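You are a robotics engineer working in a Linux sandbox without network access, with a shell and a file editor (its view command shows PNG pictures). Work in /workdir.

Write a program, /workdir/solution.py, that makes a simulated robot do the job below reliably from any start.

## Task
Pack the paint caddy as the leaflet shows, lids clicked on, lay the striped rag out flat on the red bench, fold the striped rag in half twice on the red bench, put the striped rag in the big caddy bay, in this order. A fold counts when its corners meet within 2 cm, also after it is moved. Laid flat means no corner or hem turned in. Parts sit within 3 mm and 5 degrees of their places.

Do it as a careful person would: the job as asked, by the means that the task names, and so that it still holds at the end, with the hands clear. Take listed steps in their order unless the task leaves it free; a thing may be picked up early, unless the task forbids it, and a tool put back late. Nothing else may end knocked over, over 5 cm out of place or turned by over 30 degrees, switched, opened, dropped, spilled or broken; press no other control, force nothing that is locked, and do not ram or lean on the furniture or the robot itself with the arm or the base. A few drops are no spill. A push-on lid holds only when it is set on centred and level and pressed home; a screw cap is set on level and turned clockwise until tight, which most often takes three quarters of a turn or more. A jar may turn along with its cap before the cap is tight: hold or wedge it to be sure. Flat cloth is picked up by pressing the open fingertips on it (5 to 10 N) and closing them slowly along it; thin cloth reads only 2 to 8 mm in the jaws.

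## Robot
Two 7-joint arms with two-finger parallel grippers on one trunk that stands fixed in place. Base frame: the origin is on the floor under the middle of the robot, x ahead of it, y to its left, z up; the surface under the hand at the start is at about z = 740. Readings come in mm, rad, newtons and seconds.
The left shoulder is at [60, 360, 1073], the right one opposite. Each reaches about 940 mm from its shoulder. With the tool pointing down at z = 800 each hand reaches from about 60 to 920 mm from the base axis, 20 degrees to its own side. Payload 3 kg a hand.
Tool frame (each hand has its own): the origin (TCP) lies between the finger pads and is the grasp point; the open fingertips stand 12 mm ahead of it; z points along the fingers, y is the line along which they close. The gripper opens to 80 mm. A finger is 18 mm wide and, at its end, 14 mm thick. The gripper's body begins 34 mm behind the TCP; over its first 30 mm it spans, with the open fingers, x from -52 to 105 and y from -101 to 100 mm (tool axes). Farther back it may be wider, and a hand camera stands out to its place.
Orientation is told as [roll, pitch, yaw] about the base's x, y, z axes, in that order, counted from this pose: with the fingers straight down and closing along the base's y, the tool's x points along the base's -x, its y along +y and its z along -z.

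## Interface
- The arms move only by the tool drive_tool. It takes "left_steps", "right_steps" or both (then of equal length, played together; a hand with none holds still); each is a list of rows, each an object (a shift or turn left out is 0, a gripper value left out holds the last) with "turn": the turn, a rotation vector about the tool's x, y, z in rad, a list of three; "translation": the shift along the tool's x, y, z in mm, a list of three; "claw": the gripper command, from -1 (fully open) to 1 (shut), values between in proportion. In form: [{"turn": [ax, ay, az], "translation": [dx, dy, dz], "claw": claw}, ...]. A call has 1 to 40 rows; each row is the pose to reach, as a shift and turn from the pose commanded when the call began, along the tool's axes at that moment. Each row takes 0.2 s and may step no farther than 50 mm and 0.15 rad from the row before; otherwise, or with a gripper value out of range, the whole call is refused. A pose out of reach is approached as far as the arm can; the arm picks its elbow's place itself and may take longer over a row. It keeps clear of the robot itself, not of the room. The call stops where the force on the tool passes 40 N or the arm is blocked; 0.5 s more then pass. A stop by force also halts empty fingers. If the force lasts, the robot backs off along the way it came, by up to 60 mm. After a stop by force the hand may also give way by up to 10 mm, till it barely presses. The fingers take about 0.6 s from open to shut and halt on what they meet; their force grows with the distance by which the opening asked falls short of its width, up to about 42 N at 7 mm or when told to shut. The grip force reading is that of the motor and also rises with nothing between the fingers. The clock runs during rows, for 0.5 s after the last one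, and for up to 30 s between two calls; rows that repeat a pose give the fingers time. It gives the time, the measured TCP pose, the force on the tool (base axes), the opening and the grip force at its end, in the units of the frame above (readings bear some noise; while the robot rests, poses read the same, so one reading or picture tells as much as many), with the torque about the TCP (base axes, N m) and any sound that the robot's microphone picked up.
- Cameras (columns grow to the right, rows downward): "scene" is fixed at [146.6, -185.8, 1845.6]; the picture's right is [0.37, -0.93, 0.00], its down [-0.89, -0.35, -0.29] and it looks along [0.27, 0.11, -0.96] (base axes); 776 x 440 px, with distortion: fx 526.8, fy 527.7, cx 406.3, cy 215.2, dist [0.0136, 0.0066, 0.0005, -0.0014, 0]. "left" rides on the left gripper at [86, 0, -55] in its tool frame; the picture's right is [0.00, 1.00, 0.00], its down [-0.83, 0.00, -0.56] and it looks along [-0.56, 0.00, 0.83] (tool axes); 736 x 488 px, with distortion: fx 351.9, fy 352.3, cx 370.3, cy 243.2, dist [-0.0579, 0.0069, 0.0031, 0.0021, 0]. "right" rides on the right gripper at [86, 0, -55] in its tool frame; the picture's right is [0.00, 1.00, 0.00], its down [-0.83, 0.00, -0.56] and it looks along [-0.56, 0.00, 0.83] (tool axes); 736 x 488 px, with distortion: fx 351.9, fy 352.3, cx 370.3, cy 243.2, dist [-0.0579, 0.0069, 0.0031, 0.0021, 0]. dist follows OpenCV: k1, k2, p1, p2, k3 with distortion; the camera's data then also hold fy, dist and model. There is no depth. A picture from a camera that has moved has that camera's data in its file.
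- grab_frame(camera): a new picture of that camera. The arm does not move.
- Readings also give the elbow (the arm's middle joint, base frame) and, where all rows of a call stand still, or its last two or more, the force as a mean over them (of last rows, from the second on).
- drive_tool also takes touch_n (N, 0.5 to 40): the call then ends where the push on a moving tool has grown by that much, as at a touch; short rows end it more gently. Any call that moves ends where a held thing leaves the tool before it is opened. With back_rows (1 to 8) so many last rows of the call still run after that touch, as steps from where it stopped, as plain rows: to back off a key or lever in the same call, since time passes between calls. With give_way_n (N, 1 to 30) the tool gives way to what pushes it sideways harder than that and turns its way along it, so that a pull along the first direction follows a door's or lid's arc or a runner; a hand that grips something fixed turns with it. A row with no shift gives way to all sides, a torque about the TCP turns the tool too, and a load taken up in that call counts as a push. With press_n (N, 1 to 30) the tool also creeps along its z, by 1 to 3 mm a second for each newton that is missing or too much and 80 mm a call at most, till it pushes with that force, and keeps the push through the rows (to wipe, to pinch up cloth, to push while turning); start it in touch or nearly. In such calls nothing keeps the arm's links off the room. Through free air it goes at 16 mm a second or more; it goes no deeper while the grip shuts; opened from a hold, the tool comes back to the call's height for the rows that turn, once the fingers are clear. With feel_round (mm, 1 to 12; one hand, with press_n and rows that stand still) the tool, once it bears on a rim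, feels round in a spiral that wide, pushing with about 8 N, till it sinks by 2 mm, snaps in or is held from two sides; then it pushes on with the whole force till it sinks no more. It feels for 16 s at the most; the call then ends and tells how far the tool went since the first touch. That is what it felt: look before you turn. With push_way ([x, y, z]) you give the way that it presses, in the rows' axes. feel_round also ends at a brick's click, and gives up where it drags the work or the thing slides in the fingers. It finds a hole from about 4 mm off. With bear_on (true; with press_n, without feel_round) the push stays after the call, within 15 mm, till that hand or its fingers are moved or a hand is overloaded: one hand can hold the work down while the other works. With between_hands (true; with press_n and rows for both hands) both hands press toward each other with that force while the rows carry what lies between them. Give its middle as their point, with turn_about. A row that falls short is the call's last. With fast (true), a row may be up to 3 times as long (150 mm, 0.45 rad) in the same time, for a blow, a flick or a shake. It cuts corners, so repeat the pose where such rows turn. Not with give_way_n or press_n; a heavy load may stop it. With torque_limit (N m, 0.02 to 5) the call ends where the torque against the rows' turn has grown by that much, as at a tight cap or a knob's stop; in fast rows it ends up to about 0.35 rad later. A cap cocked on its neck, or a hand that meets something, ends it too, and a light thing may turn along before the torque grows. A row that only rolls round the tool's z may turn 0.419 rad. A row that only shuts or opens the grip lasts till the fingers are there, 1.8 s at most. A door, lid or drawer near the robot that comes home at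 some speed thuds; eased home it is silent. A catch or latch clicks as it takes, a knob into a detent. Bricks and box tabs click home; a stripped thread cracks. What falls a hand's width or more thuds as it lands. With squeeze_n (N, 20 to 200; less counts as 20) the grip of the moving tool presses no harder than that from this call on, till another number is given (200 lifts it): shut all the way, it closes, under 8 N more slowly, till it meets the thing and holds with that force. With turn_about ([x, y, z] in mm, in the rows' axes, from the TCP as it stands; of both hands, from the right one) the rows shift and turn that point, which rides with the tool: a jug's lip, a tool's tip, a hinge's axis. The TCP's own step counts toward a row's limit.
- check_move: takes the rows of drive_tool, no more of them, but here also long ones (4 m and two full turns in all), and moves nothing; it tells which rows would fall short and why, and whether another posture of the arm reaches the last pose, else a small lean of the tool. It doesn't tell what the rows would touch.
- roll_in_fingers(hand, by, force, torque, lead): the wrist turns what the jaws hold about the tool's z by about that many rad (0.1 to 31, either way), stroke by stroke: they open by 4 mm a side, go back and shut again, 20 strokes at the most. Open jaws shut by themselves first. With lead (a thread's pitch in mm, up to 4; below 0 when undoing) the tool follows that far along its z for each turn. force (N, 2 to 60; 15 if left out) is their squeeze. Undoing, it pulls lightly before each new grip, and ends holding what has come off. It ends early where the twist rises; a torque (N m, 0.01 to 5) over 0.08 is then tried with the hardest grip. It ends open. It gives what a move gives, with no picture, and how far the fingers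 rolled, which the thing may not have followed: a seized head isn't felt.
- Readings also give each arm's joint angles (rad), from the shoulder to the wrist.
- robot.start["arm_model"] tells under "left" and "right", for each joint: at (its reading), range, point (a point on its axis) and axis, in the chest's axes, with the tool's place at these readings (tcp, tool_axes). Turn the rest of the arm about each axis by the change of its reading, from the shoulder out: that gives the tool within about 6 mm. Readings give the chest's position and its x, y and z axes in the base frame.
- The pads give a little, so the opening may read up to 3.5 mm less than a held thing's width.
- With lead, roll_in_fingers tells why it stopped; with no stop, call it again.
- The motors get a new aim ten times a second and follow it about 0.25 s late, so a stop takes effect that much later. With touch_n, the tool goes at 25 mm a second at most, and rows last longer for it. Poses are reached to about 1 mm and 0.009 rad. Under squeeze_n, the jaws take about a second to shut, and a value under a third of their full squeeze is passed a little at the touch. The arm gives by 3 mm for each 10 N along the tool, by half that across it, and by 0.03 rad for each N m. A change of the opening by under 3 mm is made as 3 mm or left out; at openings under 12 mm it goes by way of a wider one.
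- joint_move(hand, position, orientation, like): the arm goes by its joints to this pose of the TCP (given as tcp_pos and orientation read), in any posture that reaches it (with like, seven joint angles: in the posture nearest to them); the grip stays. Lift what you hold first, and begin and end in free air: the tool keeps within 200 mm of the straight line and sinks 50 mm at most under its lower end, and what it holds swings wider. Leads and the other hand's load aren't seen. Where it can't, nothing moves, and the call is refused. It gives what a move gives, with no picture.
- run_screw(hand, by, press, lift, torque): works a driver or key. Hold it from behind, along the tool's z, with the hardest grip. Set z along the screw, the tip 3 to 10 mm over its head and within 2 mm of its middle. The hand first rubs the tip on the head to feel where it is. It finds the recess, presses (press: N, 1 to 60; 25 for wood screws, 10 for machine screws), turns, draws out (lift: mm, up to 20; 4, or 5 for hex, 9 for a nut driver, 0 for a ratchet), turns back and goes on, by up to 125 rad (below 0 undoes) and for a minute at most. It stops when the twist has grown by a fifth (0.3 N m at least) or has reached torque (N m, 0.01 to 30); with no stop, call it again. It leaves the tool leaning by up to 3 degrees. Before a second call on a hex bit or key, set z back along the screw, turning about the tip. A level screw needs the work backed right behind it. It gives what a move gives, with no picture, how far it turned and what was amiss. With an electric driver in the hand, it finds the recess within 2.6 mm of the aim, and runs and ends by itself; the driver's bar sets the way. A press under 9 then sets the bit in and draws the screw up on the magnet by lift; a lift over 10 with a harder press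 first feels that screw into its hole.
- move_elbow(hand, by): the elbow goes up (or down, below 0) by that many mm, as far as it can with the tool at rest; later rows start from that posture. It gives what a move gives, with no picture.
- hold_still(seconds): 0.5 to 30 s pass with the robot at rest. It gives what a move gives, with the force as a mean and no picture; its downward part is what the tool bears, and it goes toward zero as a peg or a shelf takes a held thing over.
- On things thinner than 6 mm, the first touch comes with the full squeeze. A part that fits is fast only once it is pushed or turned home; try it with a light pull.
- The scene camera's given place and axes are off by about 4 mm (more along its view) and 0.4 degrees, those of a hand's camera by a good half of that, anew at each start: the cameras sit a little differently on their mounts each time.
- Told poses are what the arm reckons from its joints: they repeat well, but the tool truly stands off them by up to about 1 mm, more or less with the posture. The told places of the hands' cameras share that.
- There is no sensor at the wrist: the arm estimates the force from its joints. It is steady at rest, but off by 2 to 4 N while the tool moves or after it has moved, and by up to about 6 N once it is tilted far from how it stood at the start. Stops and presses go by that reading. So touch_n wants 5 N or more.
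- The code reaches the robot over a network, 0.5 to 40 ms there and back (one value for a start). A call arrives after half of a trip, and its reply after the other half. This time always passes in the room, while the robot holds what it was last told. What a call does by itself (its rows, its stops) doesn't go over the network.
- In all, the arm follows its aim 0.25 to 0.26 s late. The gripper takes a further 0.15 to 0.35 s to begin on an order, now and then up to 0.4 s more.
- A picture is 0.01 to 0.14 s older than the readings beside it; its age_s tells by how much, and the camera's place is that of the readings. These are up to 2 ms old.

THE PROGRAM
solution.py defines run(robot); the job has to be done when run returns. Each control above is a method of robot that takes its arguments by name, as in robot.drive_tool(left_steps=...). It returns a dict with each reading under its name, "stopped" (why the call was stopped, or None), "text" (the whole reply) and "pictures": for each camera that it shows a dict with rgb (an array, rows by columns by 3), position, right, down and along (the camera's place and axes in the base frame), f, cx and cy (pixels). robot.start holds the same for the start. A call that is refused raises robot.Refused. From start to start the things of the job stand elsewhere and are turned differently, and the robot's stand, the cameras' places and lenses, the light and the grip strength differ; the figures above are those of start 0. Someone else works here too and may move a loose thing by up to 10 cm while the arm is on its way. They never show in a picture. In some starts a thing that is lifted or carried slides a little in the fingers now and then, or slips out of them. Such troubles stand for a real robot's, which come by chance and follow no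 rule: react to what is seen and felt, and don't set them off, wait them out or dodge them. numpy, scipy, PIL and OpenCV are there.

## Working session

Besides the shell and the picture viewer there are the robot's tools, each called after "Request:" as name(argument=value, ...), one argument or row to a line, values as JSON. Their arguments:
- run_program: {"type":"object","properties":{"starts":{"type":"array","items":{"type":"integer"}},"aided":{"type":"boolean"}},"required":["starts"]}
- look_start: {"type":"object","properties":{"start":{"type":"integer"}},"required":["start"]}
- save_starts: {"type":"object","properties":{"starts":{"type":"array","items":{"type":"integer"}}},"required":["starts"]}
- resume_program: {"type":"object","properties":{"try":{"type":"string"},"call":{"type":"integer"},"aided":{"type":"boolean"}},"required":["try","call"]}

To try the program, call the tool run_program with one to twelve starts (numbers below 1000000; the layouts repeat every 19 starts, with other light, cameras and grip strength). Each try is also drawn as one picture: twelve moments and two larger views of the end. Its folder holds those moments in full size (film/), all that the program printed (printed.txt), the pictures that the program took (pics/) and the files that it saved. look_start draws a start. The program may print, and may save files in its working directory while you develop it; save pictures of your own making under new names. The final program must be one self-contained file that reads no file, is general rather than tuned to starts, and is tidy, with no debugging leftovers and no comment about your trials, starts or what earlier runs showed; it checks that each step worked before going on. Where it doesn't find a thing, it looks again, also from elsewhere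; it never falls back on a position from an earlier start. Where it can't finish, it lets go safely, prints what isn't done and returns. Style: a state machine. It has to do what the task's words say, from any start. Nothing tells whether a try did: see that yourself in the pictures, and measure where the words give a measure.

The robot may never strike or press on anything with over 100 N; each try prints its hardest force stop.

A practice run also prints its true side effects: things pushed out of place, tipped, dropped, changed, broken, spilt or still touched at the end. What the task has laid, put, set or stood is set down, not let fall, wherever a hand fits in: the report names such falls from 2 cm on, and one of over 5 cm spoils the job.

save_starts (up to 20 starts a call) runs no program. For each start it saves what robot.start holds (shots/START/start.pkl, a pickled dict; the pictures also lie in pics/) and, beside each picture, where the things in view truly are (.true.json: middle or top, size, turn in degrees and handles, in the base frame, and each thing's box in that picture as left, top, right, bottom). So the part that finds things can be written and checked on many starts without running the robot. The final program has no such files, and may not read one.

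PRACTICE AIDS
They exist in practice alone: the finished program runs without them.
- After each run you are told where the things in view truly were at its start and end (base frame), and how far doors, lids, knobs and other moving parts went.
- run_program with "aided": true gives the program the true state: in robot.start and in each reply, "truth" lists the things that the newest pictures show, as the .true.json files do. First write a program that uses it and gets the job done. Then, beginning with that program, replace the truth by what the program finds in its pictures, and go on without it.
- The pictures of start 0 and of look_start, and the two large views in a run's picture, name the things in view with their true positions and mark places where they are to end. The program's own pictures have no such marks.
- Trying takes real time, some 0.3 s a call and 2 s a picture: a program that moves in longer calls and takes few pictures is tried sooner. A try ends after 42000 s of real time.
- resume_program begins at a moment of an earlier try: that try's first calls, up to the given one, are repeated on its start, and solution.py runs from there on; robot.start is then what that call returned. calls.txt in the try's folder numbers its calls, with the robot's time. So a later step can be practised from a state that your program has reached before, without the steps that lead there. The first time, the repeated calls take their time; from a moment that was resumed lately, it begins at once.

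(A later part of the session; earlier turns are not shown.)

```bash
cd /workdir; for s in 86 87 89 93; do echo "--- $s"; sed -n '/== READ_RAG/,$p' runs/032_start$s/printed.txt | grep -E "^(==|QUAD|TRUE|CRASH|Setback|RAG behind|Done|Not)" | grep -v "== READ" | cut -c1-400; done; for s in 78 91; do echo "--- $s";  grep -E "^(==|CRASH|Setback|Done|Not)" runs/032_start$s/printed.txt | sed 's/ [0-9]*$//' | cut -c1-110 | head -32; done
```

```text
--- 86
QUAD 0 False [[241.0, 286.0], [165.0, 84.0]] [10.0, 12.0, 12.0, 20.0] 0.906
== HANG_RAG  1403
== SPAN_RAG  1667
QUAD 0 False [[308.0, 379.0], [252.0, 142.0]] [54.0, 33.0, 3.0, 3.0] 0.871
== HANG_RAG  1996
== SPAN_RAG  2203
QUAD 0 False [[300.0, 412.0], [158.0, 265.0]] [26.0, 36.0, 0.0, 3.0] 0.897
Setback in READ_RAG: the move was stopped (stopped in row 14 (left hand): the force on the tool passed its limit at 51 N (the readings are from after the stop); the commanded pose is now the measured one)
== RECOVER  2581
QUAD 0 False [[309.0, 411.0], [147.0, 256.0]] [20.0, 22.0, 1.0, 2.0] 0.93
== SPREAD_RAG  2736
QUAD 0 False [[407.0, 420.0], [170.0, 191.0]] [6.0, 41.0, 8.0, 2.0] 0.968
== SPREAD_RAG  3030
QUAD 0 False [[437.0, 411.0], [176.0, 190.0]] [8.0, 6.0, 22.0, 3.0] 0.991
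== SPREAD_RAG  3315
Setback in SPREAD_RAG: the move was stopped (stopped in row 13 (left hand): the held thing left the tool; the commanded pose is now the measured one)
== RECOVER  3407
QUAD 0 False [[173.0, 148.0], [181.0, 155.0]] [3.0, 35.0, 17.0, 11.0] 0.962
== HANG_RAG  3538
== HANG_RAG  3782
== HANG_RAG  4193
== HANG_RAG  4493
== SPAN_RAG  4730
QUAD 0 False [[393.0, 300.0], [231.0, 133.0]] [8.0, 0.0, 1.0, 10.0] 1.178
== SPREAD_RAG  5029
QUAD 0 False [[432.0, 431.0], [295.0, 291.0]] [3.0, 52.0, 7.0, 12.0] 0.973
== SMOOTH_RAG  5277
CRASH Traceback (most recent call last): | File "solution.py", line 2540, in run | try: _run(spy) | File "solution.py", line 2419, in run | state = run_states(robot, folding, state) | File "solution.py", line 2486, in run_states | return _rs(robot, {k: wrap_(k, f) for k, f in steps.items()}, state) | File "solution.py", line 2385, in run_states | state = steps[state]() | File "solution.py", line 2
--- 87
QUAD 0 False [[242.0, 286.0], [166.0, 83.0]] [10.0, 12.0, 10.0, 21.0] 0.909
== HANG_RAG  1778
== SPAN_RAG  2032
QUAD 0 False [[346.0, 212.0], [225.0, 244.0]] [4.0, 1.0, 15.0, 29.0] 1.196
== SPREAD_RAG  2305
QUAD 0 False [[427.0, 435.0], [261.0, 271.0]] [2.0, 5.0, 9.0, 7.0] 1.001
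== SMOOTH_RAG  2569
QUAD 0 True [[424.0, 432.0], [292.0, 300.0]] [3.0, 3.0, 9.0, 6.0] 0.998
TRUE 0 [[387, 14, 746], [669, -13, 741], [725, 412, 752], [435, 438, 743]] xy 522 3d 522 0.98 752.0
== FOLD_ONCE  2729
QUAD 1 True [[299.0, 296.0], [217.0, 223.0]] [4.0, 3.0, 4.0, 1.0] 1.002
TRUE 1 [[423, 262, 748], [707, 230, 760], [718, 234, 745], [425, 255, 742]] xy 296 3d 296 0.51 760.0
== FOLD_TWICE  3015
RAG behind False [[-292, 111, 9], [-56, 99, 51], [-52, 105, 51], [-290, 105, 2]] 0.42 62.0 w [2.9, 5.9] # 474
QUAD 2 False [[152.0, 162.0], [225.0, 226.0]] [3.0, 2.0, 3.0, 18.0] 0.993
TRUE 2 [[432, 261, 744], [426, 247, 743], [429, 249, 750], [433, 254, 741]] xy 15 3d 15 0.27 761.0
== HANG_RAG  3255
== HANG_RAG  3470
== HANG_RAG  3739
== HANG_RAG  4123
== HANG_RAG  4496
== SPAN_RAG  4734
Setback in SPAN_RAG: the rag is not in the right hand
== RECOVER  4924
QUAD 0 False [[450.0, 370.0], [136.0, 141.0]] [1.0, 7.0, 12.0, 25.0] 0.979
== HANG_RAG  5011
== SPAN_RAG  5233
CRASH Traceback (most recent call last): | File "solution.py", line 2540, in run | try: _run(spy) | File "solution.py", line 2419, in run | state = run_states(robot, folding, state) | File "solution.py", line 2486, in run_states | return _rs(robot, {k: wrap_(k, f) for k, f in steps.items()}, state) | File "solution.py", line 2385, in run_states | state = steps[state]() | File "solution.py", line 2
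--- 89
QUAD 0 False [[222.0, 271.0], [153.0, 195.0]] [77.0, 26.0, 15.0, 16.0] 0.718
== HANG_RAG  1392
== SPAN_RAG  1627
QUAD 0 False [[418.0, 290.0], [222.0, 222.0]] [2.0, 5.0, 27.0, 31.0] 0.972
== SPREAD_RAG  1973
Setback in READ_RAG: a hand fell short of its aim
== RECOVER  2163
Setback in READ_RAG: a hand fell short of its aim
== RECOVER  2167
Setback in READ_RAG: a hand fell short of its aim
== RECOVER  2170
Setback in READ_RAG: a hand fell short of its aim
== RECOVER  2172
Setback in READ_RAG: a hand fell short of its aim
== RECOVER  2174
Setback in READ_RAG: a hand fell short of its aim
== RECOVER  2177
Setback in READ_RAG: a hand fell short of its aim
== RECOVER  2179
Setback in READ_RAG: a hand fell short of its aim
== RECOVER  2182
Setback in READ_RAG: a hand fell short of its aim
== RECOVER  2185
Setback in READ_RAG: a hand fell short of its aim
== RECOVER  2187
Setback in READ_RAG: a hand fell short of its aim
== RECOVER  2190
Setback in READ_RAG: a hand fell short of its aim
== RECOVER  2192
Setback in READ_RAG: a hand fell short of its aim
== RECOVER  2194
Setback in READ_RAG: a hand fell short of its aim
== RECOVER  2197
Setback in READ_RAG: a hand fell short of its aim
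== RECOVER  2199
Setback in READ_RAG: a hand fell short of its aim
== RECOVER  2201
Setback in READ_RAG: a hand fell short of its aim
== RECOVER  2203
Setback in READ_RAG: a hand fell short of its aim
== RECOVER  2206
Setback in READ_RAG: a hand fell short of its aim
== RECOVER  2208
Setback in READ_RAG: a hand fell short of its aim
== RECOVER  2210
Setback in READ_RAG: a hand fell short of its aim
== RECOVER  2212
Setback in READ_RAG: a hand fell short of its aim
== RECOVER  2214
Setback in READ_RAG: a hand fell short of its aim
== RECOVER  2216
Setback in READ_RAG: a hand fell short of its aim
Not done: the rag is not laid out flat; the rag is not folded once; the rag is not folded twice; the rag is not in the big bay.
--- 93
QUAD 0 False [[224.0, 309.0], [126.0, 208.0]] [79.0, 8.0, 2.0, 12.0] 0.745
== HANG_RAG  1257
== SPAN_RAG  1544
QUAD 0 False [[442.0, 432.0], [143.0, 267.0]] [45.0, 43.0, 15.0, 11.0] 0.869
== SPREAD_RAG  1860
QUAD 0 False [[435.0, 431.0], [269.0, 261.0]] [1.0, 7.0, 7.0, 8.0] 1.003
== SMOOTH_RAG  2061
QUAD 0 True [[429.0, 430.0], [300.0, 291.0]] [4.0, 1.0, 8.0, 9.0] 0.997
TRUE 0 [[727, 455, 741], [436, 462, 741], [411, 40, 749], [699, 29, 741]] xy 522 3d 522 0.97 751.0
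== FOLD_ONCE  2235
QUAD 1 True [[297.0, 296.0], [213.0, 222.0]] [4.0, 2.0, 3.0, 0.0] 1.002
TRUE 1 [[727, 228, 741], [437, 234, 741], [443, 245, 748], [733, 223, 747]] xy 296 3d 296 0.5 755.0
== FOLD_TWICE  2540
RAG behind False [[-52, 103, 45], [-286, 110, 1], [-279, 120, 8], [-52, 83, 75]] 0.41 75.0 w [3.5, 9.0] # 365
QUAD 2 True [[159.0, 156.0], [224.0, 231.0]] [16.0, 1.0, 5.0, 6.0] 0.99
TRUE 2 [[458, 264, 754], [441, 243, 741], [449, 255, 743], [434, 258, 746]] xy 27 3d 30 0.27 760.0
== STOW_RAG  2795
== TURN_RAG  2795
QUAD 2 False [[159.0, 157.0], [221.0, 233.0]] [17.0, 2.0, 4.0, 6.0] 0.991
TRUE 2 [[672, 151, 754], [649, 165, 741], [662, 159, 742], [662, 174, 746]] xy 27 3d 30 0.27 761.0
== HANG_RAG  2867
== HANG_RAG  3081
== HANG_RAG  3355
== HANG_RAG  3551
== HANG_RAG  3790
== SPAN_RAG  4091
QUAD 0 False [[358.0, 422.0], [150.0, 167.0]] [16.0, 4.0, 4.0, 14.0] 0.882
== SPREAD_RAG  4514
QUAD 0 False [[437.0, 431.0], [219.0, 222.0]] [2.0, 3.0, 5.0, 10.0] 0.997
== SPREAD_RAG  4810
QUAD 0 False [[432.0, 435.0], [293.0, 294.0]] [7.0, 2.0, 31.0, 5.0] 0.989
== SMOOTH_RAG  5021
QUAD 0 False [[437.0, 439.0], [296.0, 292.0]] [6.0, 4.0, 33.0, 5.0] 0.99
== SPREAD_RAG  5116
QUAD 0 False [[436.0, 436.0], [301.0, 286.0]] [2.0, 37.0, 3.0, 10.0] 0.987
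== SMOOTH_RAG  5293
CRASH Traceback (most recent call last): | File "solution.py", line 2540, in run | try: _run(spy) | File "solution.py", line 2419, in run | state = run_states(robot, folding, state) | File "solution.py", line 2486, in run_states | return _rs(robot, {k: wrap_(k, f) for k, f in steps.items()}, state) | File "solution.py", line 2385, in run_states | state = steps[state]() | File "solution.py", line 2
--- 78
== SURVEY None
Setback in SURVEY: the left camera's pictures of the caddy disagree
== RECOVER None
== SURVEY None
== CHOOSE None
== PICK ('pot', 'green')
== SET_DOWN ('pot', 'green')
== PICK ('pot', 'green')
== SEAT_POT ('pot', 'green')
== CHOOSE ('pot', 'green')
== PICK ('pot', 'blue')
== SET_DOWN ('pot', 'blue')
== PICK ('pot', 'blue')
== SEAT_POT ('pot', 'blue')
== CHOOSE ('pot', 'blue')
== PICK ('pot', 'yellow')
== SET_DOWN ('pot', 'yellow')
Setback in SET_DOWN: the move was stopped (stopped in row 6 (left hand): the held thing left the tool; the com
== RECOVER ('pot', 'yellow')
== SURVEY ('pot', 'yellow')
== CHOOSE ('pot', 'yellow')
== SEARCH ('pot', 'yellow')
Setback in SEARCH: the yellow pot is not to be seen
== RECOVER ('pot', 'yellow')
== SURVEY ('pot', 'yellow')
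== CHOOSE ('pot', 'yellow')
== SEARCH ('pot', 'yellow')
Setback in SEARCH: the yellow pot is not to be seen
== RECOVER ('pot', 'yellow')
== SURVEY ('pot', 'yellow')
== CHOOSE ('pot', 'yellow')
== SEARCH ('pot', 'yellow')
--- 91
== SURVEY None
Setback in SURVEY: the left camera's pictures of the caddy disagree
== RECOVER None
== SURVEY None
== CHOOSE None
== SEARCH ('pot', 'orange')
== PICK ('pot', 'orange')
== SET_DOWN ('pot', 'orange')
== PICK ('pot', 'orange')
== SEAT_POT ('pot', 'orange')
== CHOOSE ('pot', 'orange')
== PICK ('pot', 'yellow')
== SEAT_POT ('pot', 'yellow')
Setback in SEAT_POT: the move was stopped (stopped in row 14 (right hand): the held thing left the tool; the c
== RECOVER ('pot', 'yellow')
== SURVEY ('pot', 'yellow')
== CHOOSE ('pot', 'yellow')
== SEARCH ('pot', 'yellow')
== NUDGE ('pot', 'yellow')
== SEARCH ('pot', 'yellow')
== NUDGE ('pot', 'yellow')
== SEARCH ('pot', 'yellow')
Setback in SEARCH: the yellow pot is not to be seen
== RECOVER ('pot', 'yellow')
== SURVEY ('pot', 'yellow')
== CHOOSE ('pot', 'yellow')
== SEARCH ('pot', 'yellow')
Setback in SEARCH: the yellow pot is not to be seen
== RECOVER ('pot', 'yellow')
== SURVEY ('pot', 'yellow')
== CHOOSE ('pot', 'yellow')
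== SEARCH ('pot', 'yellow')
```

```bash
cd /workdir
cat parts/20_sight.py
```

```text
# ---------------------------------------------------------------- pictures

BENCH_Z = 740.0
UNKNOWN, BENCH, RED, WOOD, WHITE, ORANGE, YELLOW, BLUE, GREEN, HIDDEN = range(10)
PAINTS = {"green": GREEN, "blue": BLUE, "yellow": YELLOW, "orange": ORANGE}
BENCH_COLOUR = np.array([1.575, 1.0, 0.91])
CAMERA_PLACE = np.array([86.0, 0.0, -55.0])
CAMERA_AXES = np.array([[0, 1, 0], [-0.8266, 0, -0.5628], [-0.5628, 0, 0.8266]])


def votes(good, bad=-1.0):
    """Score for each class of pixel: 1 for the good ones, 0 where nothing can be seen."""
    table = np.full(HIDDEN + 1, bad, np.float32)
    table[list(good)] = 1.0
    table[HIDDEN] = 0.0
    return table


def white_balance(rgb):
    """Gains that take a camera's colour cast out, from a picture that shows mostly the bench."""
    colours = cv2.blur(np.asarray(rgb, np.float32) / 255, (5, 5))
    hue, saturation, _ = cv2.split(cv2.cvtColor(colours, cv2.COLOR_RGB2HSV))
    reddish = ((hue > 335) | (hue < 18)) & (saturation > 0.25)
    if reddish.mean() < 0.1:
        return np.ones(3)
    gains = BENCH_COLOUR / np.median(colours[reddish], axis=0)
    return np.clip(gains / gains[1], 0.8, 1.25)


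class View:
    """A picture of a hand's camera with its geometry, each pixel classed by its colour."""

    def __init__(self, picture, opening, mount, gains):
        self.smooth = cv2.GaussianBlur((np.asarray(picture["rgb"]) * gains / 255).astype(np.float32), (0, 0), 0.8)
        u, _, vt = np.linalg.svd(np.array([picture[k] for k in ("right", "down", "along")], float))
        self.told = np.array(picture["position"], float), u @ vt
        self.lens = np.array([[picture["f"], 0, picture["cx"]],
                              [0, picture.get("fy", picture["f"]), picture["cy"]], [0, 0, 1.0]])
        self.distortion = np.array(picture.get("dist", np.zeros(5)), float)
        self.remount(mount)
        self.classes = self._classify()
        self._hide_fingers(opening)

    def remount(self, mount):
        """Correct the told pose by a shift and a turn of the camera on its mount."""
        place, axes = self.told
        self.place = place + mount[:3] @ axes
        self.axes = turned(mount[3:]) @ axes

    def _classify(self):
        hue, saturation, value = cv2.split(cv2.cvtColor(self.smooth, cv2.COLOR_RGB2HSV))
        hue = (hue + 60) % 360 - 60
        reddish = (hue > -25) & (hue < 15) & (saturation > 0.2)
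        bench_hue, bench_saturation = 9.0, 0.43
        if reddish.mean() > 0.08:
            bench_hue, bench_saturation = np.median(hue[reddish]), np.median(saturation[reddish])
        warm = np.clip(bench_hue + 5.5, 12.5, 17.0)
        classes = np.full(hue.shape, UNKNOWN, np.uint8)
        classes[(hue > -25) & (hue <= warm + 3)] = BENCH
        classes[(hue > -25) & (hue <= warm) & (saturation > min(bench_saturation + 0.1, 0.56))] = RED
        classes[(hue > 26) & (hue < 62)] = WOOD
        classes[(hue > warm) & (hue < 29) & (saturation > 0.4)] = ORANGE
        classes[(hue > 38) & (hue < 68) & (saturation > np.clip(0.47 - 0.012 * (hue - 42), 0.33, 1))] = YELLOW
        classes[saturation < 0.2] = WHITE
        classes[(hue >= 68) & (hue < 170) & (saturation > 0.13)] = GREEN
        classes[(hue > 190) & (hue < 245) & (saturation > 0.2)] = BLUE
        classes[value < 0.09] = UNKNOWN
        return classes

    def _hide_fingers(self, opening):
        pad = [(-2, 14), (16, 14), (16, -10), (-2, -10)]
        shank = [(3, -8), (16, 14), (29, -34), (29, -45), (8, -45)]
        for side in (-1, 1):
            for outline in (pad, shank):
                points = np.array([(x, side * (opening / 2 + y), z) for y, z in outline for x in (-12, 12)])
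                pixels = self._pixels((points - CAMERA_PLACE) @ CAMERA_AXES.T)
                hull = cv2.convexHull(pixels.round().astype(np.int32))
                cv2.fillConvexPoly(self.classes, hull, HIDDEN)
                cv2.polylines(self.classes, [hull], True, HIDDEN, 10)

    def hide(self, points):
        """Leave out of account the part of the picture that these points span."""
        cv2.fillConvexPoly(self.classes, cv2.convexHull(self.project(points).round().astype(np.int32)), HIDDEN)

    def _pixels(self, local):
        depth = np.maximum(local[..., 2], np.linalg.norm(local[..., :2], axis=-1) / 3 + 1e-6)
        x, y = local[..., 0] / depth, local[..., 1] / depth
        k1, k2, p1, p2, k3 = self.distortion
        r2 = x * x + y * y
        gain = 1 + r2 * (k1 + r2 * (k2 + r2 * k3))
        bent = np.stack([x * gain + 2 * p1 * x * y + p2 * (r2 + 2 * x * x),
                         y * gain + 2 * p2 * x * y + p1 * (r2 + 2 * y * y)], -1)
        return bent * np.diag(self.lens)[:2] + self.lens[:2, 2]

    def project(self, points):
        return self._pixels((np.asarray(points, float) - self.place) @ self.axes.T)

    def rays(self, pixels):
        pixels = np.asarray(pixels, float).reshape(-1, 1, 2)
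        flat = cv2.undistortPoints(pixels, self.lens, self.distortion).reshape(-1, 2)
        return np.column_stack([flat, np.ones(len(flat))]) @ self.axes

    def onto(self, pixels, z):
        """Where the rays of these pixels pass the height z."""
        rays = self.rays(pixels)
        return self.place + rays * ((z - self.place[2]) / rays[:, 2])[:, None]

    def classes_at(self, points):
        column, row = np.moveaxis(self.project(points).round().astype(int), -1, 0)
        rows, columns = self.classes.shape
        inside = (column >= 0) & (column < columns) & (row >= 0) & (row < rows)
        found = self.classes[row.clip(0, rows - 1), column.clip(0, columns - 1)]
        return np.where(inside, found, HIDDEN).astype(np.uint8)

    def colours_at(self, points):
        """Colours at a two-dimensional array of points."""
        return cv2.remap(self.smooth, self.project(points).astype(np.float32), None, cv2.INTER_LINEAR)

    def edges_near(self, points, normals, reach):
        """The sharpest change of colour along the normal of each point, and whether there is one."""
        offsets = np.linspace(-reach, reach, 25)
        lines = points[:, None] + normals[:, None] * offsets[:, None]
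        colours = np.log(self.colours_at(lines) + 0.03)
        slope = np.linalg.norm(ndimage.gaussian_filter1d(colours, 1.2, axis=1, order=1, mode="nearest"), axis=2)
        peak = slope.argmax(axis=1).clip(1, len(offsets) - 2)
        before, top, after = (slope[np.arange(len(points)), peak + k] for k in (-1, 0, 1))
        found = (self.classes_at(lines) != HIDDEN).all(axis=1) & (peak > 2) & (peak < len(offsets) - 3)
        found &= top / (offsets[1] - offsets[0]) > 0.05
        fine = peak + 0.5 * (after - before) / np.maximum(2 * top - before - after, 1e-6)
        return points + normals * np.interp(fine, np.arange(len(offsets)), offsets)[:, None], found


class Grid:
    """Square cells over the bench; the first index runs along x, the second along y."""

    def __init__(self, middle, reach, cell):
        self.cell = cell
        self.half = int(math.ceil(reach / cell))
        self.origin = np.asarray(middle, float)[:2] - self.half * cell
        self.xy = self.origin + cell * np.moveaxis(np.indices((2 * self.half + 1,) * 2), 0, -1)

    def level(self, z):
        return np.dstack([self.xy, np.full(self.xy.shape[:2], float(z))])

    def read(self, cells, xy):
        index = np.round((np.asarray(xy)[..., :2] - self.origin) / self.cell).astype(int)
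        index = index.clip(0, 2 * self.half)
        return cells[index[..., 0], index[..., 1]]


def placed(pose, points):
    """Points of a thing's own frame in the base frame, for its pose (x, y, yaw)."""
    points = np.array(points, float)
    cos, sin = heading(pose[2])
    points[..., :2] = points[..., :2] @ np.array([[cos, sin], [-sin, cos]]) + pose[:2]
    return points


def within(pose, points):
    """Points of the base frame in the frame of a thing at this pose (x, y, yaw)."""
    points = np.array(points, float)
    points[..., :2] -= pose[:2]
    return placed(np.array([0.0, 0.0, -pose[2]]), points)


def patch(x0, x1, y0, y1, nx, ny):
    return np.array([(x, y) for x in np.linspace(x0, x1, nx) for y in np.linspace(y0, y1, ny)])


def border(half_x, half_y, count):
    return np.vstack([patch(-half_x, half_x, -half_y, half_y, *n) for n in ((count, 2), (2, count))])


def match_pattern(views, pattern, z, middle, reach, yaws, cell):
    """Best pose (x, y, yaw) of a flat pattern of (points, votes, weight), and its score up to 1."""
    margin = int(max(np.linalg.norm(points, axis=1).max() for points, _, _ in pattern) / cell) + 2
    grid = Grid(middle, reach + margin * cell, cell)
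    seen = np.array([view.classes_at(grid.level(z)) for view in views])
    shown = np.maximum((seen != HIDDEN).sum(axis=0), 1).astype(np.float32)
    size = len(shown) - 2 * margin
    whole = sum(weight for _, _, weight in pattern)
    layers = [table[seen].sum(axis=0) / shown * (weight / whole / len(points)) for points, table, weight in pattern]
    best = None, -1e9
    for yaw in yaws:
        total = np.zeros((size, size), np.float32)
        for (points, _, _), layer in zip(pattern, layers):
            for i, j in np.round(placed(np.array([0, 0, yaw]), points) / cell).astype(int) + margin:
                total += layer[i:i + size, j:j + size]
        total = cv2.GaussianBlur(total, (0, 0), 0.7)
        i, j = np.unravel_index(total.argmax(), total.shape)
        if total[i, j] > best[1]:
            best = np.array([*grid.xy[i + margin, j + margin], yaw]), float(total[i, j])
    return best


def find_pattern(views, pattern, z, middle, reach):
    """Search for a flat pattern at any turn, first coarsely, then finely."""
    pose, _ = match_pattern(views, pattern, z, middle, reach, np.radians(np.arange(-180, 180, 4)), 4.0)
    return match_pattern(views, pattern, z, pose, 8, pose[2] + np.radians(np.arange(-4, 4.1, 0.5)), 1.0)


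def climb(score, start, steps, rounds):
    """Maximise a score by pattern search, halving the steps each round."""
    best, top = np.array(start, float), score(np.array(start, float))
    steps = np.array(steps, float)
    for _ in range(rounds):
        for _ in range(12):
            before = top
            for step in steps:
                for trial in (best + step, best - step):
                    value = score(trial)
                    if value > top:
                        best, top = trial, value
                        break
            if top == before:
                break
        steps /= 2
    return best, top


# ---------------------------------------------------------------- caddy and brush
# The caddy's frame: x runs along the holes toward the orange one, y toward the big bay.

CADDY_HALF = np.array([142.0, 167.0])
CADDY_TOP, CADDY_FLOOR, SLOT_FLOOR = BENCH_Z + 36, BENCH_Z + 6, BENCH_Z + 20
HOLES = {"green": (-102.0, -75.0), "blue": (-34.0, -75.0), "yellow": (34.0, -75.0), "orange": (102.0, -75.0)}
SLOT_MIDDLE = np.array([0.0, -138.0])
BAY_MIDDLE, BAY_HALF = np.array([0.0, 69.0]), np.array([136.0, 92.0])
NOT_WOOD = votes((BENCH, RED, WHITE, BLUE, UNKNOWN))
CADDY_PATTERN = [(patch(x - 19, x + 19, -42, -32, 5, 2), votes([PAINTS[paint]]), 1.0)
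                 for paint, (x, _) in HOLES.items()]
CADDY_PATTERN += [(border(139, 164, 12), votes([WOOD]), 3.0), (border(147, 172, 12), NOT_WOOD, 1.5),
                  (patch(-68, 68, -40, -28, 3, 2), votes([WOOD]), 1.0)]

# The brush's frame: x runs toward the bristles.
BRUSH_THICK = 16.0
BRUSH_SIDE = np.array([(-104, 7.0), (-70, 9.7), (-18, 6.8), (25, 18.5), (104, 19.0)])


def along_brush(x0, x1, count, offset):
    xs = np.linspace(x0, x1, count)
    ys = np.interp(xs, *BRUSH_SIDE.T) + offset
    return np.vstack([np.column_stack([xs, ys]), np.column_stack([xs, -ys])])


BRUSH_PATTERN = [(along_brush(-100, 22, 16, -3), votes([RED]), 3.0),
                 (along_brush(-100, 10, 10, 6), votes((BENCH, WOOD, WHITE, UNKNOWN)), 1.0),
                 (patch(28, 55, -16, 16, 4, 4), votes([WHITE]), 2.0),
                 (patch(62, 98, -16, 16, 4, 4), votes((WOOD, YELLOW)), 2.0),
                 (along_brush(28, 56, 3, 4), votes((BENCH, RED, WOOD, ORANGE, UNKNOWN)), 0.5)]


def edge_line(start, end, z, gap):
    """Rows of (x, y, z, normal x, normal y) along a straight edge."""
    start, end = np.array(start, float), np.array(end, float)
    count = max(int(norm(end - start) / gap), 1)
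    along = unit(end - start)
    return [(*(start + (end - start) * (k + 0.5) / count), z, along[1], -along[0]) for k in range(count)]


def edge_box(x0, x1, y0, y1, z, gap):
    corners = [(x0, y0), (x1, y0), (x1, y1), (x0, y1)]
    return [row for k in range(4) for row in edge_line(corners[k - 1], corners[k], z, gap)]


def caddy_edges():
    rows = edge_box(-142, 142, -167, 167, CADDY_TOP, 9) + edge_box(-136, 136, -23, 161, CADDY_TOP, 12)
    rows += edge_box(-136, 136, -161, -115, CADDY_TOP, 12)
    for x, y in HOLES.values():
        rows += edge_box(x - 22, x + 22, -44.5, -29.5, CADDY_TOP, 5)
        rows += [(*((x, y) + 27.2 * heading(a)), CADDY_TOP, *heading(a)) for a in np.arange(24) * math.pi / 12]
    return np.array(rows)


def brush_edges():
    """Edges of the brush, their heights counted from its middle."""
    rows = edge_line((25, -15), (25, 15), 6.5, 2.5) + edge_line((58, -15), (58, 15), 8.0, 2.5)
    for side in (np.array([1, 1]), np.array([1, -1])):
        for start, end in zip(BRUSH_SIDE, BRUSH_SIDE[1:]):
            rows += edge_line(start * side, end * side, 5.0, 6)
    return np.array(rows)


CADDY_EDGES, BRUSH_EDGES = caddy_edges(), brush_edges()


def trace_edges(view, pose, edges, reach, blockers=()):
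    """The model's edge points that show in a picture, and the pixels where they show."""
    normals = placed(np.array([0, 0, pose[2]]), np.column_stack([edges[:, 3:], np.zeros(len(edges))]))
    points, usable = view.edges_near(placed(pose, edges[:, :3]), normals, reach)
    for thing in blockers:
        usable &= ~thing.covers(view.place, points - view.place, 4.0)
    return edges[usable], view.project(points[usable])


def edge_errors(view, pose, edges, pixels):
    if not len(edges):
        return np.zeros(0)
    seen = within(pose, view.onto(pixels, edges[:, 2]))
    return ((seen[:, :2] - edges[:, :2]) * edges[:, 3:]).sum(axis=1)


def fit_edges(view, pose, edges, blockers=()):
    """Refine a pose (x, y, yaw) on edges; also tells how many points bear it out along x and y."""
    start = pose
    for reach in (3.5, 2.5):
        found, pixels = trace_edges(view, pose, edges, reach, blockers)
        pose = least_squares(
            lambda p: np.concatenate([edge_errors(view, p, found, pixels), (p - start) * (0.1, 0.1, 10)]),
            pose, loss="soft_l1" if reach > 3 else "cauchy", f_scale=0.4, x_scale=(1, 1, 0.01)).x
    agreeing = found[abs(edge_errors(view, pose, found, pixels)) < 0.8]
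    return pose, (agreeing[:, 3:] ** 2).sum(axis=0), len(agreeing) / max(len(found), 1)


def calibrate(views, pose, depth):
    """How a camera truly sits on its mount, and the caddy's pose, from several views of the caddy.

    The search begins with the camera shifted by a depth along its view.
    """
    def errors(values):
        parts = [values[3:6] / 4, values[6:] / 0.01]
        for view, (found, pixels) in zip(views, traces):
            view.remount(values[3:])
            parts.append(edge_errors(view, values[:3], found, pixels))
        return np.concatenate(parts)

    values = np.array([*pose, 0, 0, depth, 0, 0, 0])
    for view in views:
        view.remount(values[3:])
    yaws = pose[2] + np.radians(np.arange(-2, 2.1, 0.5))
    guesses = [match_pattern([view], CADDY_PATTERN, CADDY_TOP, pose, 14, yaws, 1.0)[0] for view in views]
    guesses = [fit_edges(view, guess, CADDY_EDGES)[0] for view, guess in zip(views, guesses)]
    for reach, loss in ((3.5, "soft_l1"), (3.5, "soft_l1"), (3.0, "cauchy"), (2.5, "cauchy")):
        traces = [trace_edges(view, guess, CADDY_EDGES, reach) for view, guess in zip(views, guesses)]
        values = least_squares(errors, values, loss=loss, f_scale=0.4,
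                               x_scale=(1, 1, 0.01, 1, 1, 1, 0.005, 0.005, 0.005)).x
        left = errors(values)[6:]
        guesses = [values[:3]] * len(views)
    return values[3:], values[:3], float(np.mean(abs(left) < 0.8)) if len(left) > 200 else 0.0


# ---------------------------------------------------------------- pots and lids

SIZES = {"pot": (26.0, 62.0), "lid": (29.0, 15.0)}
POT_BAND = (-19.0, 16.5)
GLARED = {GREEN: [WHITE], BLUE: [WHITE], YELLOW: [WHITE, WOOD], ORANGE: [WHITE, UNKNOWN]}
TINTED = {GREEN: [], BLUE: [], YELLOW: [WOOD, UNKNOWN], ORANGE: [WOOD, UNKNOWN]}
BLANK, PAINTED, GLOSSY, PLAIN, RING = range(5)


class Thing:
    """A pot, lid or brush: its middle, and its axes as columns (z is up when it stands)."""

    def __init__(self, kind, paint, middle, axes=np.eye(3)):
        self.kind, self.paint = kind, paint
        self.middle, self.axes = np.array(middle, float), axes

    @property
    def name(self):
        return self.kind, self.paint

    @property
    def tilt(self):
        return math.acos(np.clip(self.axes[2, 2], -1, 1))

    def moved(self, shift, turn=np.zeros(3)):
        return Thing(self.kind, self.paint, self.middle + shift, turned(turn) @ self.axes)

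    def carried(self, place, axes):
        """The thing, given in a tool's frame, in the base frame."""
        return Thing(self.kind, self.paint, place + axes @ self.middle, axes @ self.axes)

    def held(self, place, axes):
        """The thing in the frame of a tool at this pose."""
        return self.carried(-axes.T @ place, axes.T)

    def _pierce(self, eye, rays, radius):
        """Heights along the axis at which rays enter and leave a tube, and which of them meet it."""
        eye, rays = (eye - self.middle) @ self.axes, rays @ self.axes
        a = rays[:, 0] ** 2 + rays[:, 1] ** 2 + 1e-9
        b = rays[:, :2] @ eye[:2]
        room = b * b - a * (eye[:2] @ eye[:2] - radius ** 2)
        root = np.sqrt(np.maximum(room, 0))
        return eye[2] + rays[:, 2] * (-b - root) / a, eye[2] + rays[:, 2] * (-b + root) / a, room > 0

    def covers(self, eye, rays, grown=0.0):
        radius, height = SIZES[self.kind]
        enter, leave, met = self._pierce(eye, rays, radius + grown)
        half = height / 2 + grown
        return met & (np.minimum(enter, leave) < half) & (np.maximum(enter, leave) > -half)

    def render(self, eye, rays):
        """What each ray should show: a painted side, a glossy top, plain white, or the ring just around."""
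        radius, height = SIZES[self.kind]
        parts = np.where(self.covers(eye, rays, 3.0), RING, BLANK)
        body = self.covers(eye, rays)
        enter = self._pierce(eye, rays, radius)[0]
        parts[body] = PAINTED
        if self.kind == "lid":
            parts[body & (abs(enter) > height / 2)] = GLOSSY
            return parts
        parts[body & (enter > POT_BAND[1])] = PLAIN
        parts[body & (enter < POT_BAND[0])] = BLANK
        enter, leave, met = self._pierce(eye, rays, radius - 2.5)
        mouth = met & (enter > height / 2) & (leave < height / 2)
        parts[mouth] = np.where(leave[mouth] < height / 2 - 7, GLOSSY, BLANK)
        return parts

    def contours(self, eye):
        """Points of its edges as seen from this place, and the edges' directions, in its own frame."""
        radius, height = SIZES[self.kind]
        eye = (eye - self.middle) @ self.axes
        facing, span = bearing(eye), math.acos(min(radius / norm(eye[:2]), 1.0))
        far, near = np.arange(span, 2 * math.pi - span, 0.1), np.arange(0.15 - span, span - 0.15, 0.1)
        if self.kind == "pot":
            arcs = [(radius, height / 2, far), (radius - 2, height / 2, near)]
            arcs += [(radius, z, near) for z in POT_BAND]
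        else:
            arcs = [(radius - 0.5, height / 2, far), (radius, -height / 2, near)]
        rows = [(*(r * heading(facing + a)), z, *heading(facing + a + math.pi / 2), 0)
                for r, z, angles in arcs for a in angles]
        rows += [(*(radius * heading(facing + a)), z, 0, 0, 1) for a in (-span, span) if span > 0.5
                 for z in np.arange(max(2 - height / 2, POT_BAND[0]), height / 2 - 1, 2.5)]
        return np.array(rows)[:, :3], np.array(rows)[:, 3:]

    def snapped(self, view, freedoms, above=-np.inf):
        """The pose that these (shift, turn) freedoms give on a picture's edges, and the share that agree."""
        freedoms = np.array(freedoms)

        def posed(amounts):
            return self.moved(*np.split(amounts @ freedoms, 2))

        def errors(amounts):
            thing = posed(amounts)
            gaps = ((thing.middle + local @ thing.axes.T - seen) * normals).sum(axis=1)
            return np.concatenate([gaps[found], 0.3 * amounts])

        amounts = np.zeros(len(freedoms))
        for reach, loss in ((4.5, "soft_l1"), (3.0, "cauchy"), (2.0, "cauchy")):
            thing = posed(amounts)
            local, tangents = thing.contours(view.place)
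            points = thing.middle + local @ thing.axes.T
            normals = np.cross(tangents @ thing.axes.T, points - view.place)
            normals /= np.linalg.norm(normals, axis=1)[:, None]
            seen, found = view.edges_near(points, normals, reach)
            shown = (view.classes_at(points) != HIDDEN) & (points[:, 2] > above)
            found &= shown
            amounts = least_squares(errors, amounts, loss=loss, f_scale=0.4).x
        agreeing = np.sum(abs(errors(amounts)[:found.sum()]) < 0.8)
        return posed(amounts), agreeing / max(shown.sum(), 20)

    def outline(self):
        """Points over its top and rims, to keep clear of."""
        if self.kind == "brush":
            local = [(x, y, BRUSH_THICK / 2) for x, y in along_brush(-104, 104, 18, 0)]
        else:
            radius, height = SIZES[self.kind]
            local = [(*(r * heading(a)), z) for a in np.arange(20) * math.pi / 10
                     for r, z in ((radius, height / 2), (radius / 2, height / 2), (radius, 0), (radius, -height / 2))]
        return self.middle + np.array(local) @ self.axes.T


class Likeness:
    """Compares a pot or lid at trial poses with the pixels around a place in some pictures."""

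    def __init__(self, views, thing, reach, grain):
        self.paint = PAINTS[thing.paint]
        self.table = np.stack([np.zeros(HIDDEN + 1), votes([self.paint]), votes([self.paint]), votes([WHITE]),
                               -0.5 * votes([self.paint], 0.0)])
        self.table[GLOSSY, GLARED[self.paint]] = -0.1
        self.table[PLAIN, TINTED[self.paint]] = 0.5
        self.table[PAINTED, WOOD] = 0.0 if self.paint == YELLOW else -1.0
        self.samples = []
        for view in views:
            sight = unit(thing.middle - view.place)
            across = unit(np.cross(sight, view.axes[1]))
            offsets = Grid((0, 0), reach, grain).xy.reshape(-1, 2)
            offsets = offsets[np.linalg.norm(offsets, axis=1) <= reach]
            points = thing.middle + offsets @ np.array([across, np.cross(sight, across)])
            self.samples.append((view.place, points - view.place, view.classes_at(points)))

    def score(self, thing):
        return sum(self.table[thing.render(eye, rays), seen].sum() for eye, rays, seen in self.samples)

    def fit(self, thing, steps, rounds):
        """The best pose that steps of (shift, turn) lead to, and its score."""
        change, score = climb(lambda c: self.score(thing.moved(c[:3], c[3:])), np.zeros(6), steps, rounds)
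        return thing.moved(change[:3], change[3:]), score

    def quality(self, thing):
        """From 0 to 1: how surely the pictures show this thing at this pose."""
        parts = np.concatenate([thing.render(eye, rays) for eye, rays, _ in self.samples])
        seen = np.concatenate([seen for _, _, seen in self.samples])
        around = np.concatenate([thing.covers(eye, rays, 9.0) & ~thing.covers(eye, rays, 4.0)
                                 for eye, rays, _ in self.samples])

        def share(where, wanted):
            shown = seen[where & (seen != HIDDEN)]
            return float(np.isin(shown, wanted).mean()) if len(shown) > 0.45 * where.sum() else 0.0

        coloured = (parts == PAINTED) | (parts == GLOSSY)
        sure = share(coloured, self.paint)
        glared = share(parts == GLOSSY, GLARED[self.paint]) * np.sum(parts == GLOSSY) / max(coloured.sum(), 1)
        quality = sure + min(0.6 * glared, 4 * sure) - max(share(around, self.paint) - 0.25, 0.0)
        rim = share(parts == PLAIN, [WHITE] + TINTED[self.paint])
        return min(quality, 0.4 + rim) if thing.kind == "pot" else quality


def shifts(step, *directions):
    return [np.concatenate([step * np.asarray(d, float), np.zeros(3)]) for d in directions]


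def turns(step, *directions):
    return [np.concatenate([np.zeros(3), step * np.asarray(d, float)]) for d in directions]


LEVEL = np.eye(3)[:2]


def paint_spots(view, paint, z, middle, reach):
    """Places at the height z where a picture shows a blob of this paint, the likeliest first."""
    grid = Grid(middle, reach + 60, 4.0)
    seen = view.classes_at(grid.level(z))
    mask = (seen == PAINTS[paint]).astype(np.float32)
    blob = cv2.GaussianBlur(mask, (0, 0), 4) - cv2.GaussianBlur(mask, (0, 0), 12)
    ground = cv2.GaussianBlur(np.isin(seen, (BENCH, RED, WOOD)).astype(np.float32), (0, 0), 12)
    peaks = (blob > 0.22) & (blob == ndimage.maximum_filter(blob, 9)) & (ground > 0.15)
    peaks &= np.linalg.norm(grid.xy - middle[:2], axis=2) < reach
    return grid.xy[peaks][np.argsort(-(blob + 0.5 * ground)[peaks])][:5]
```

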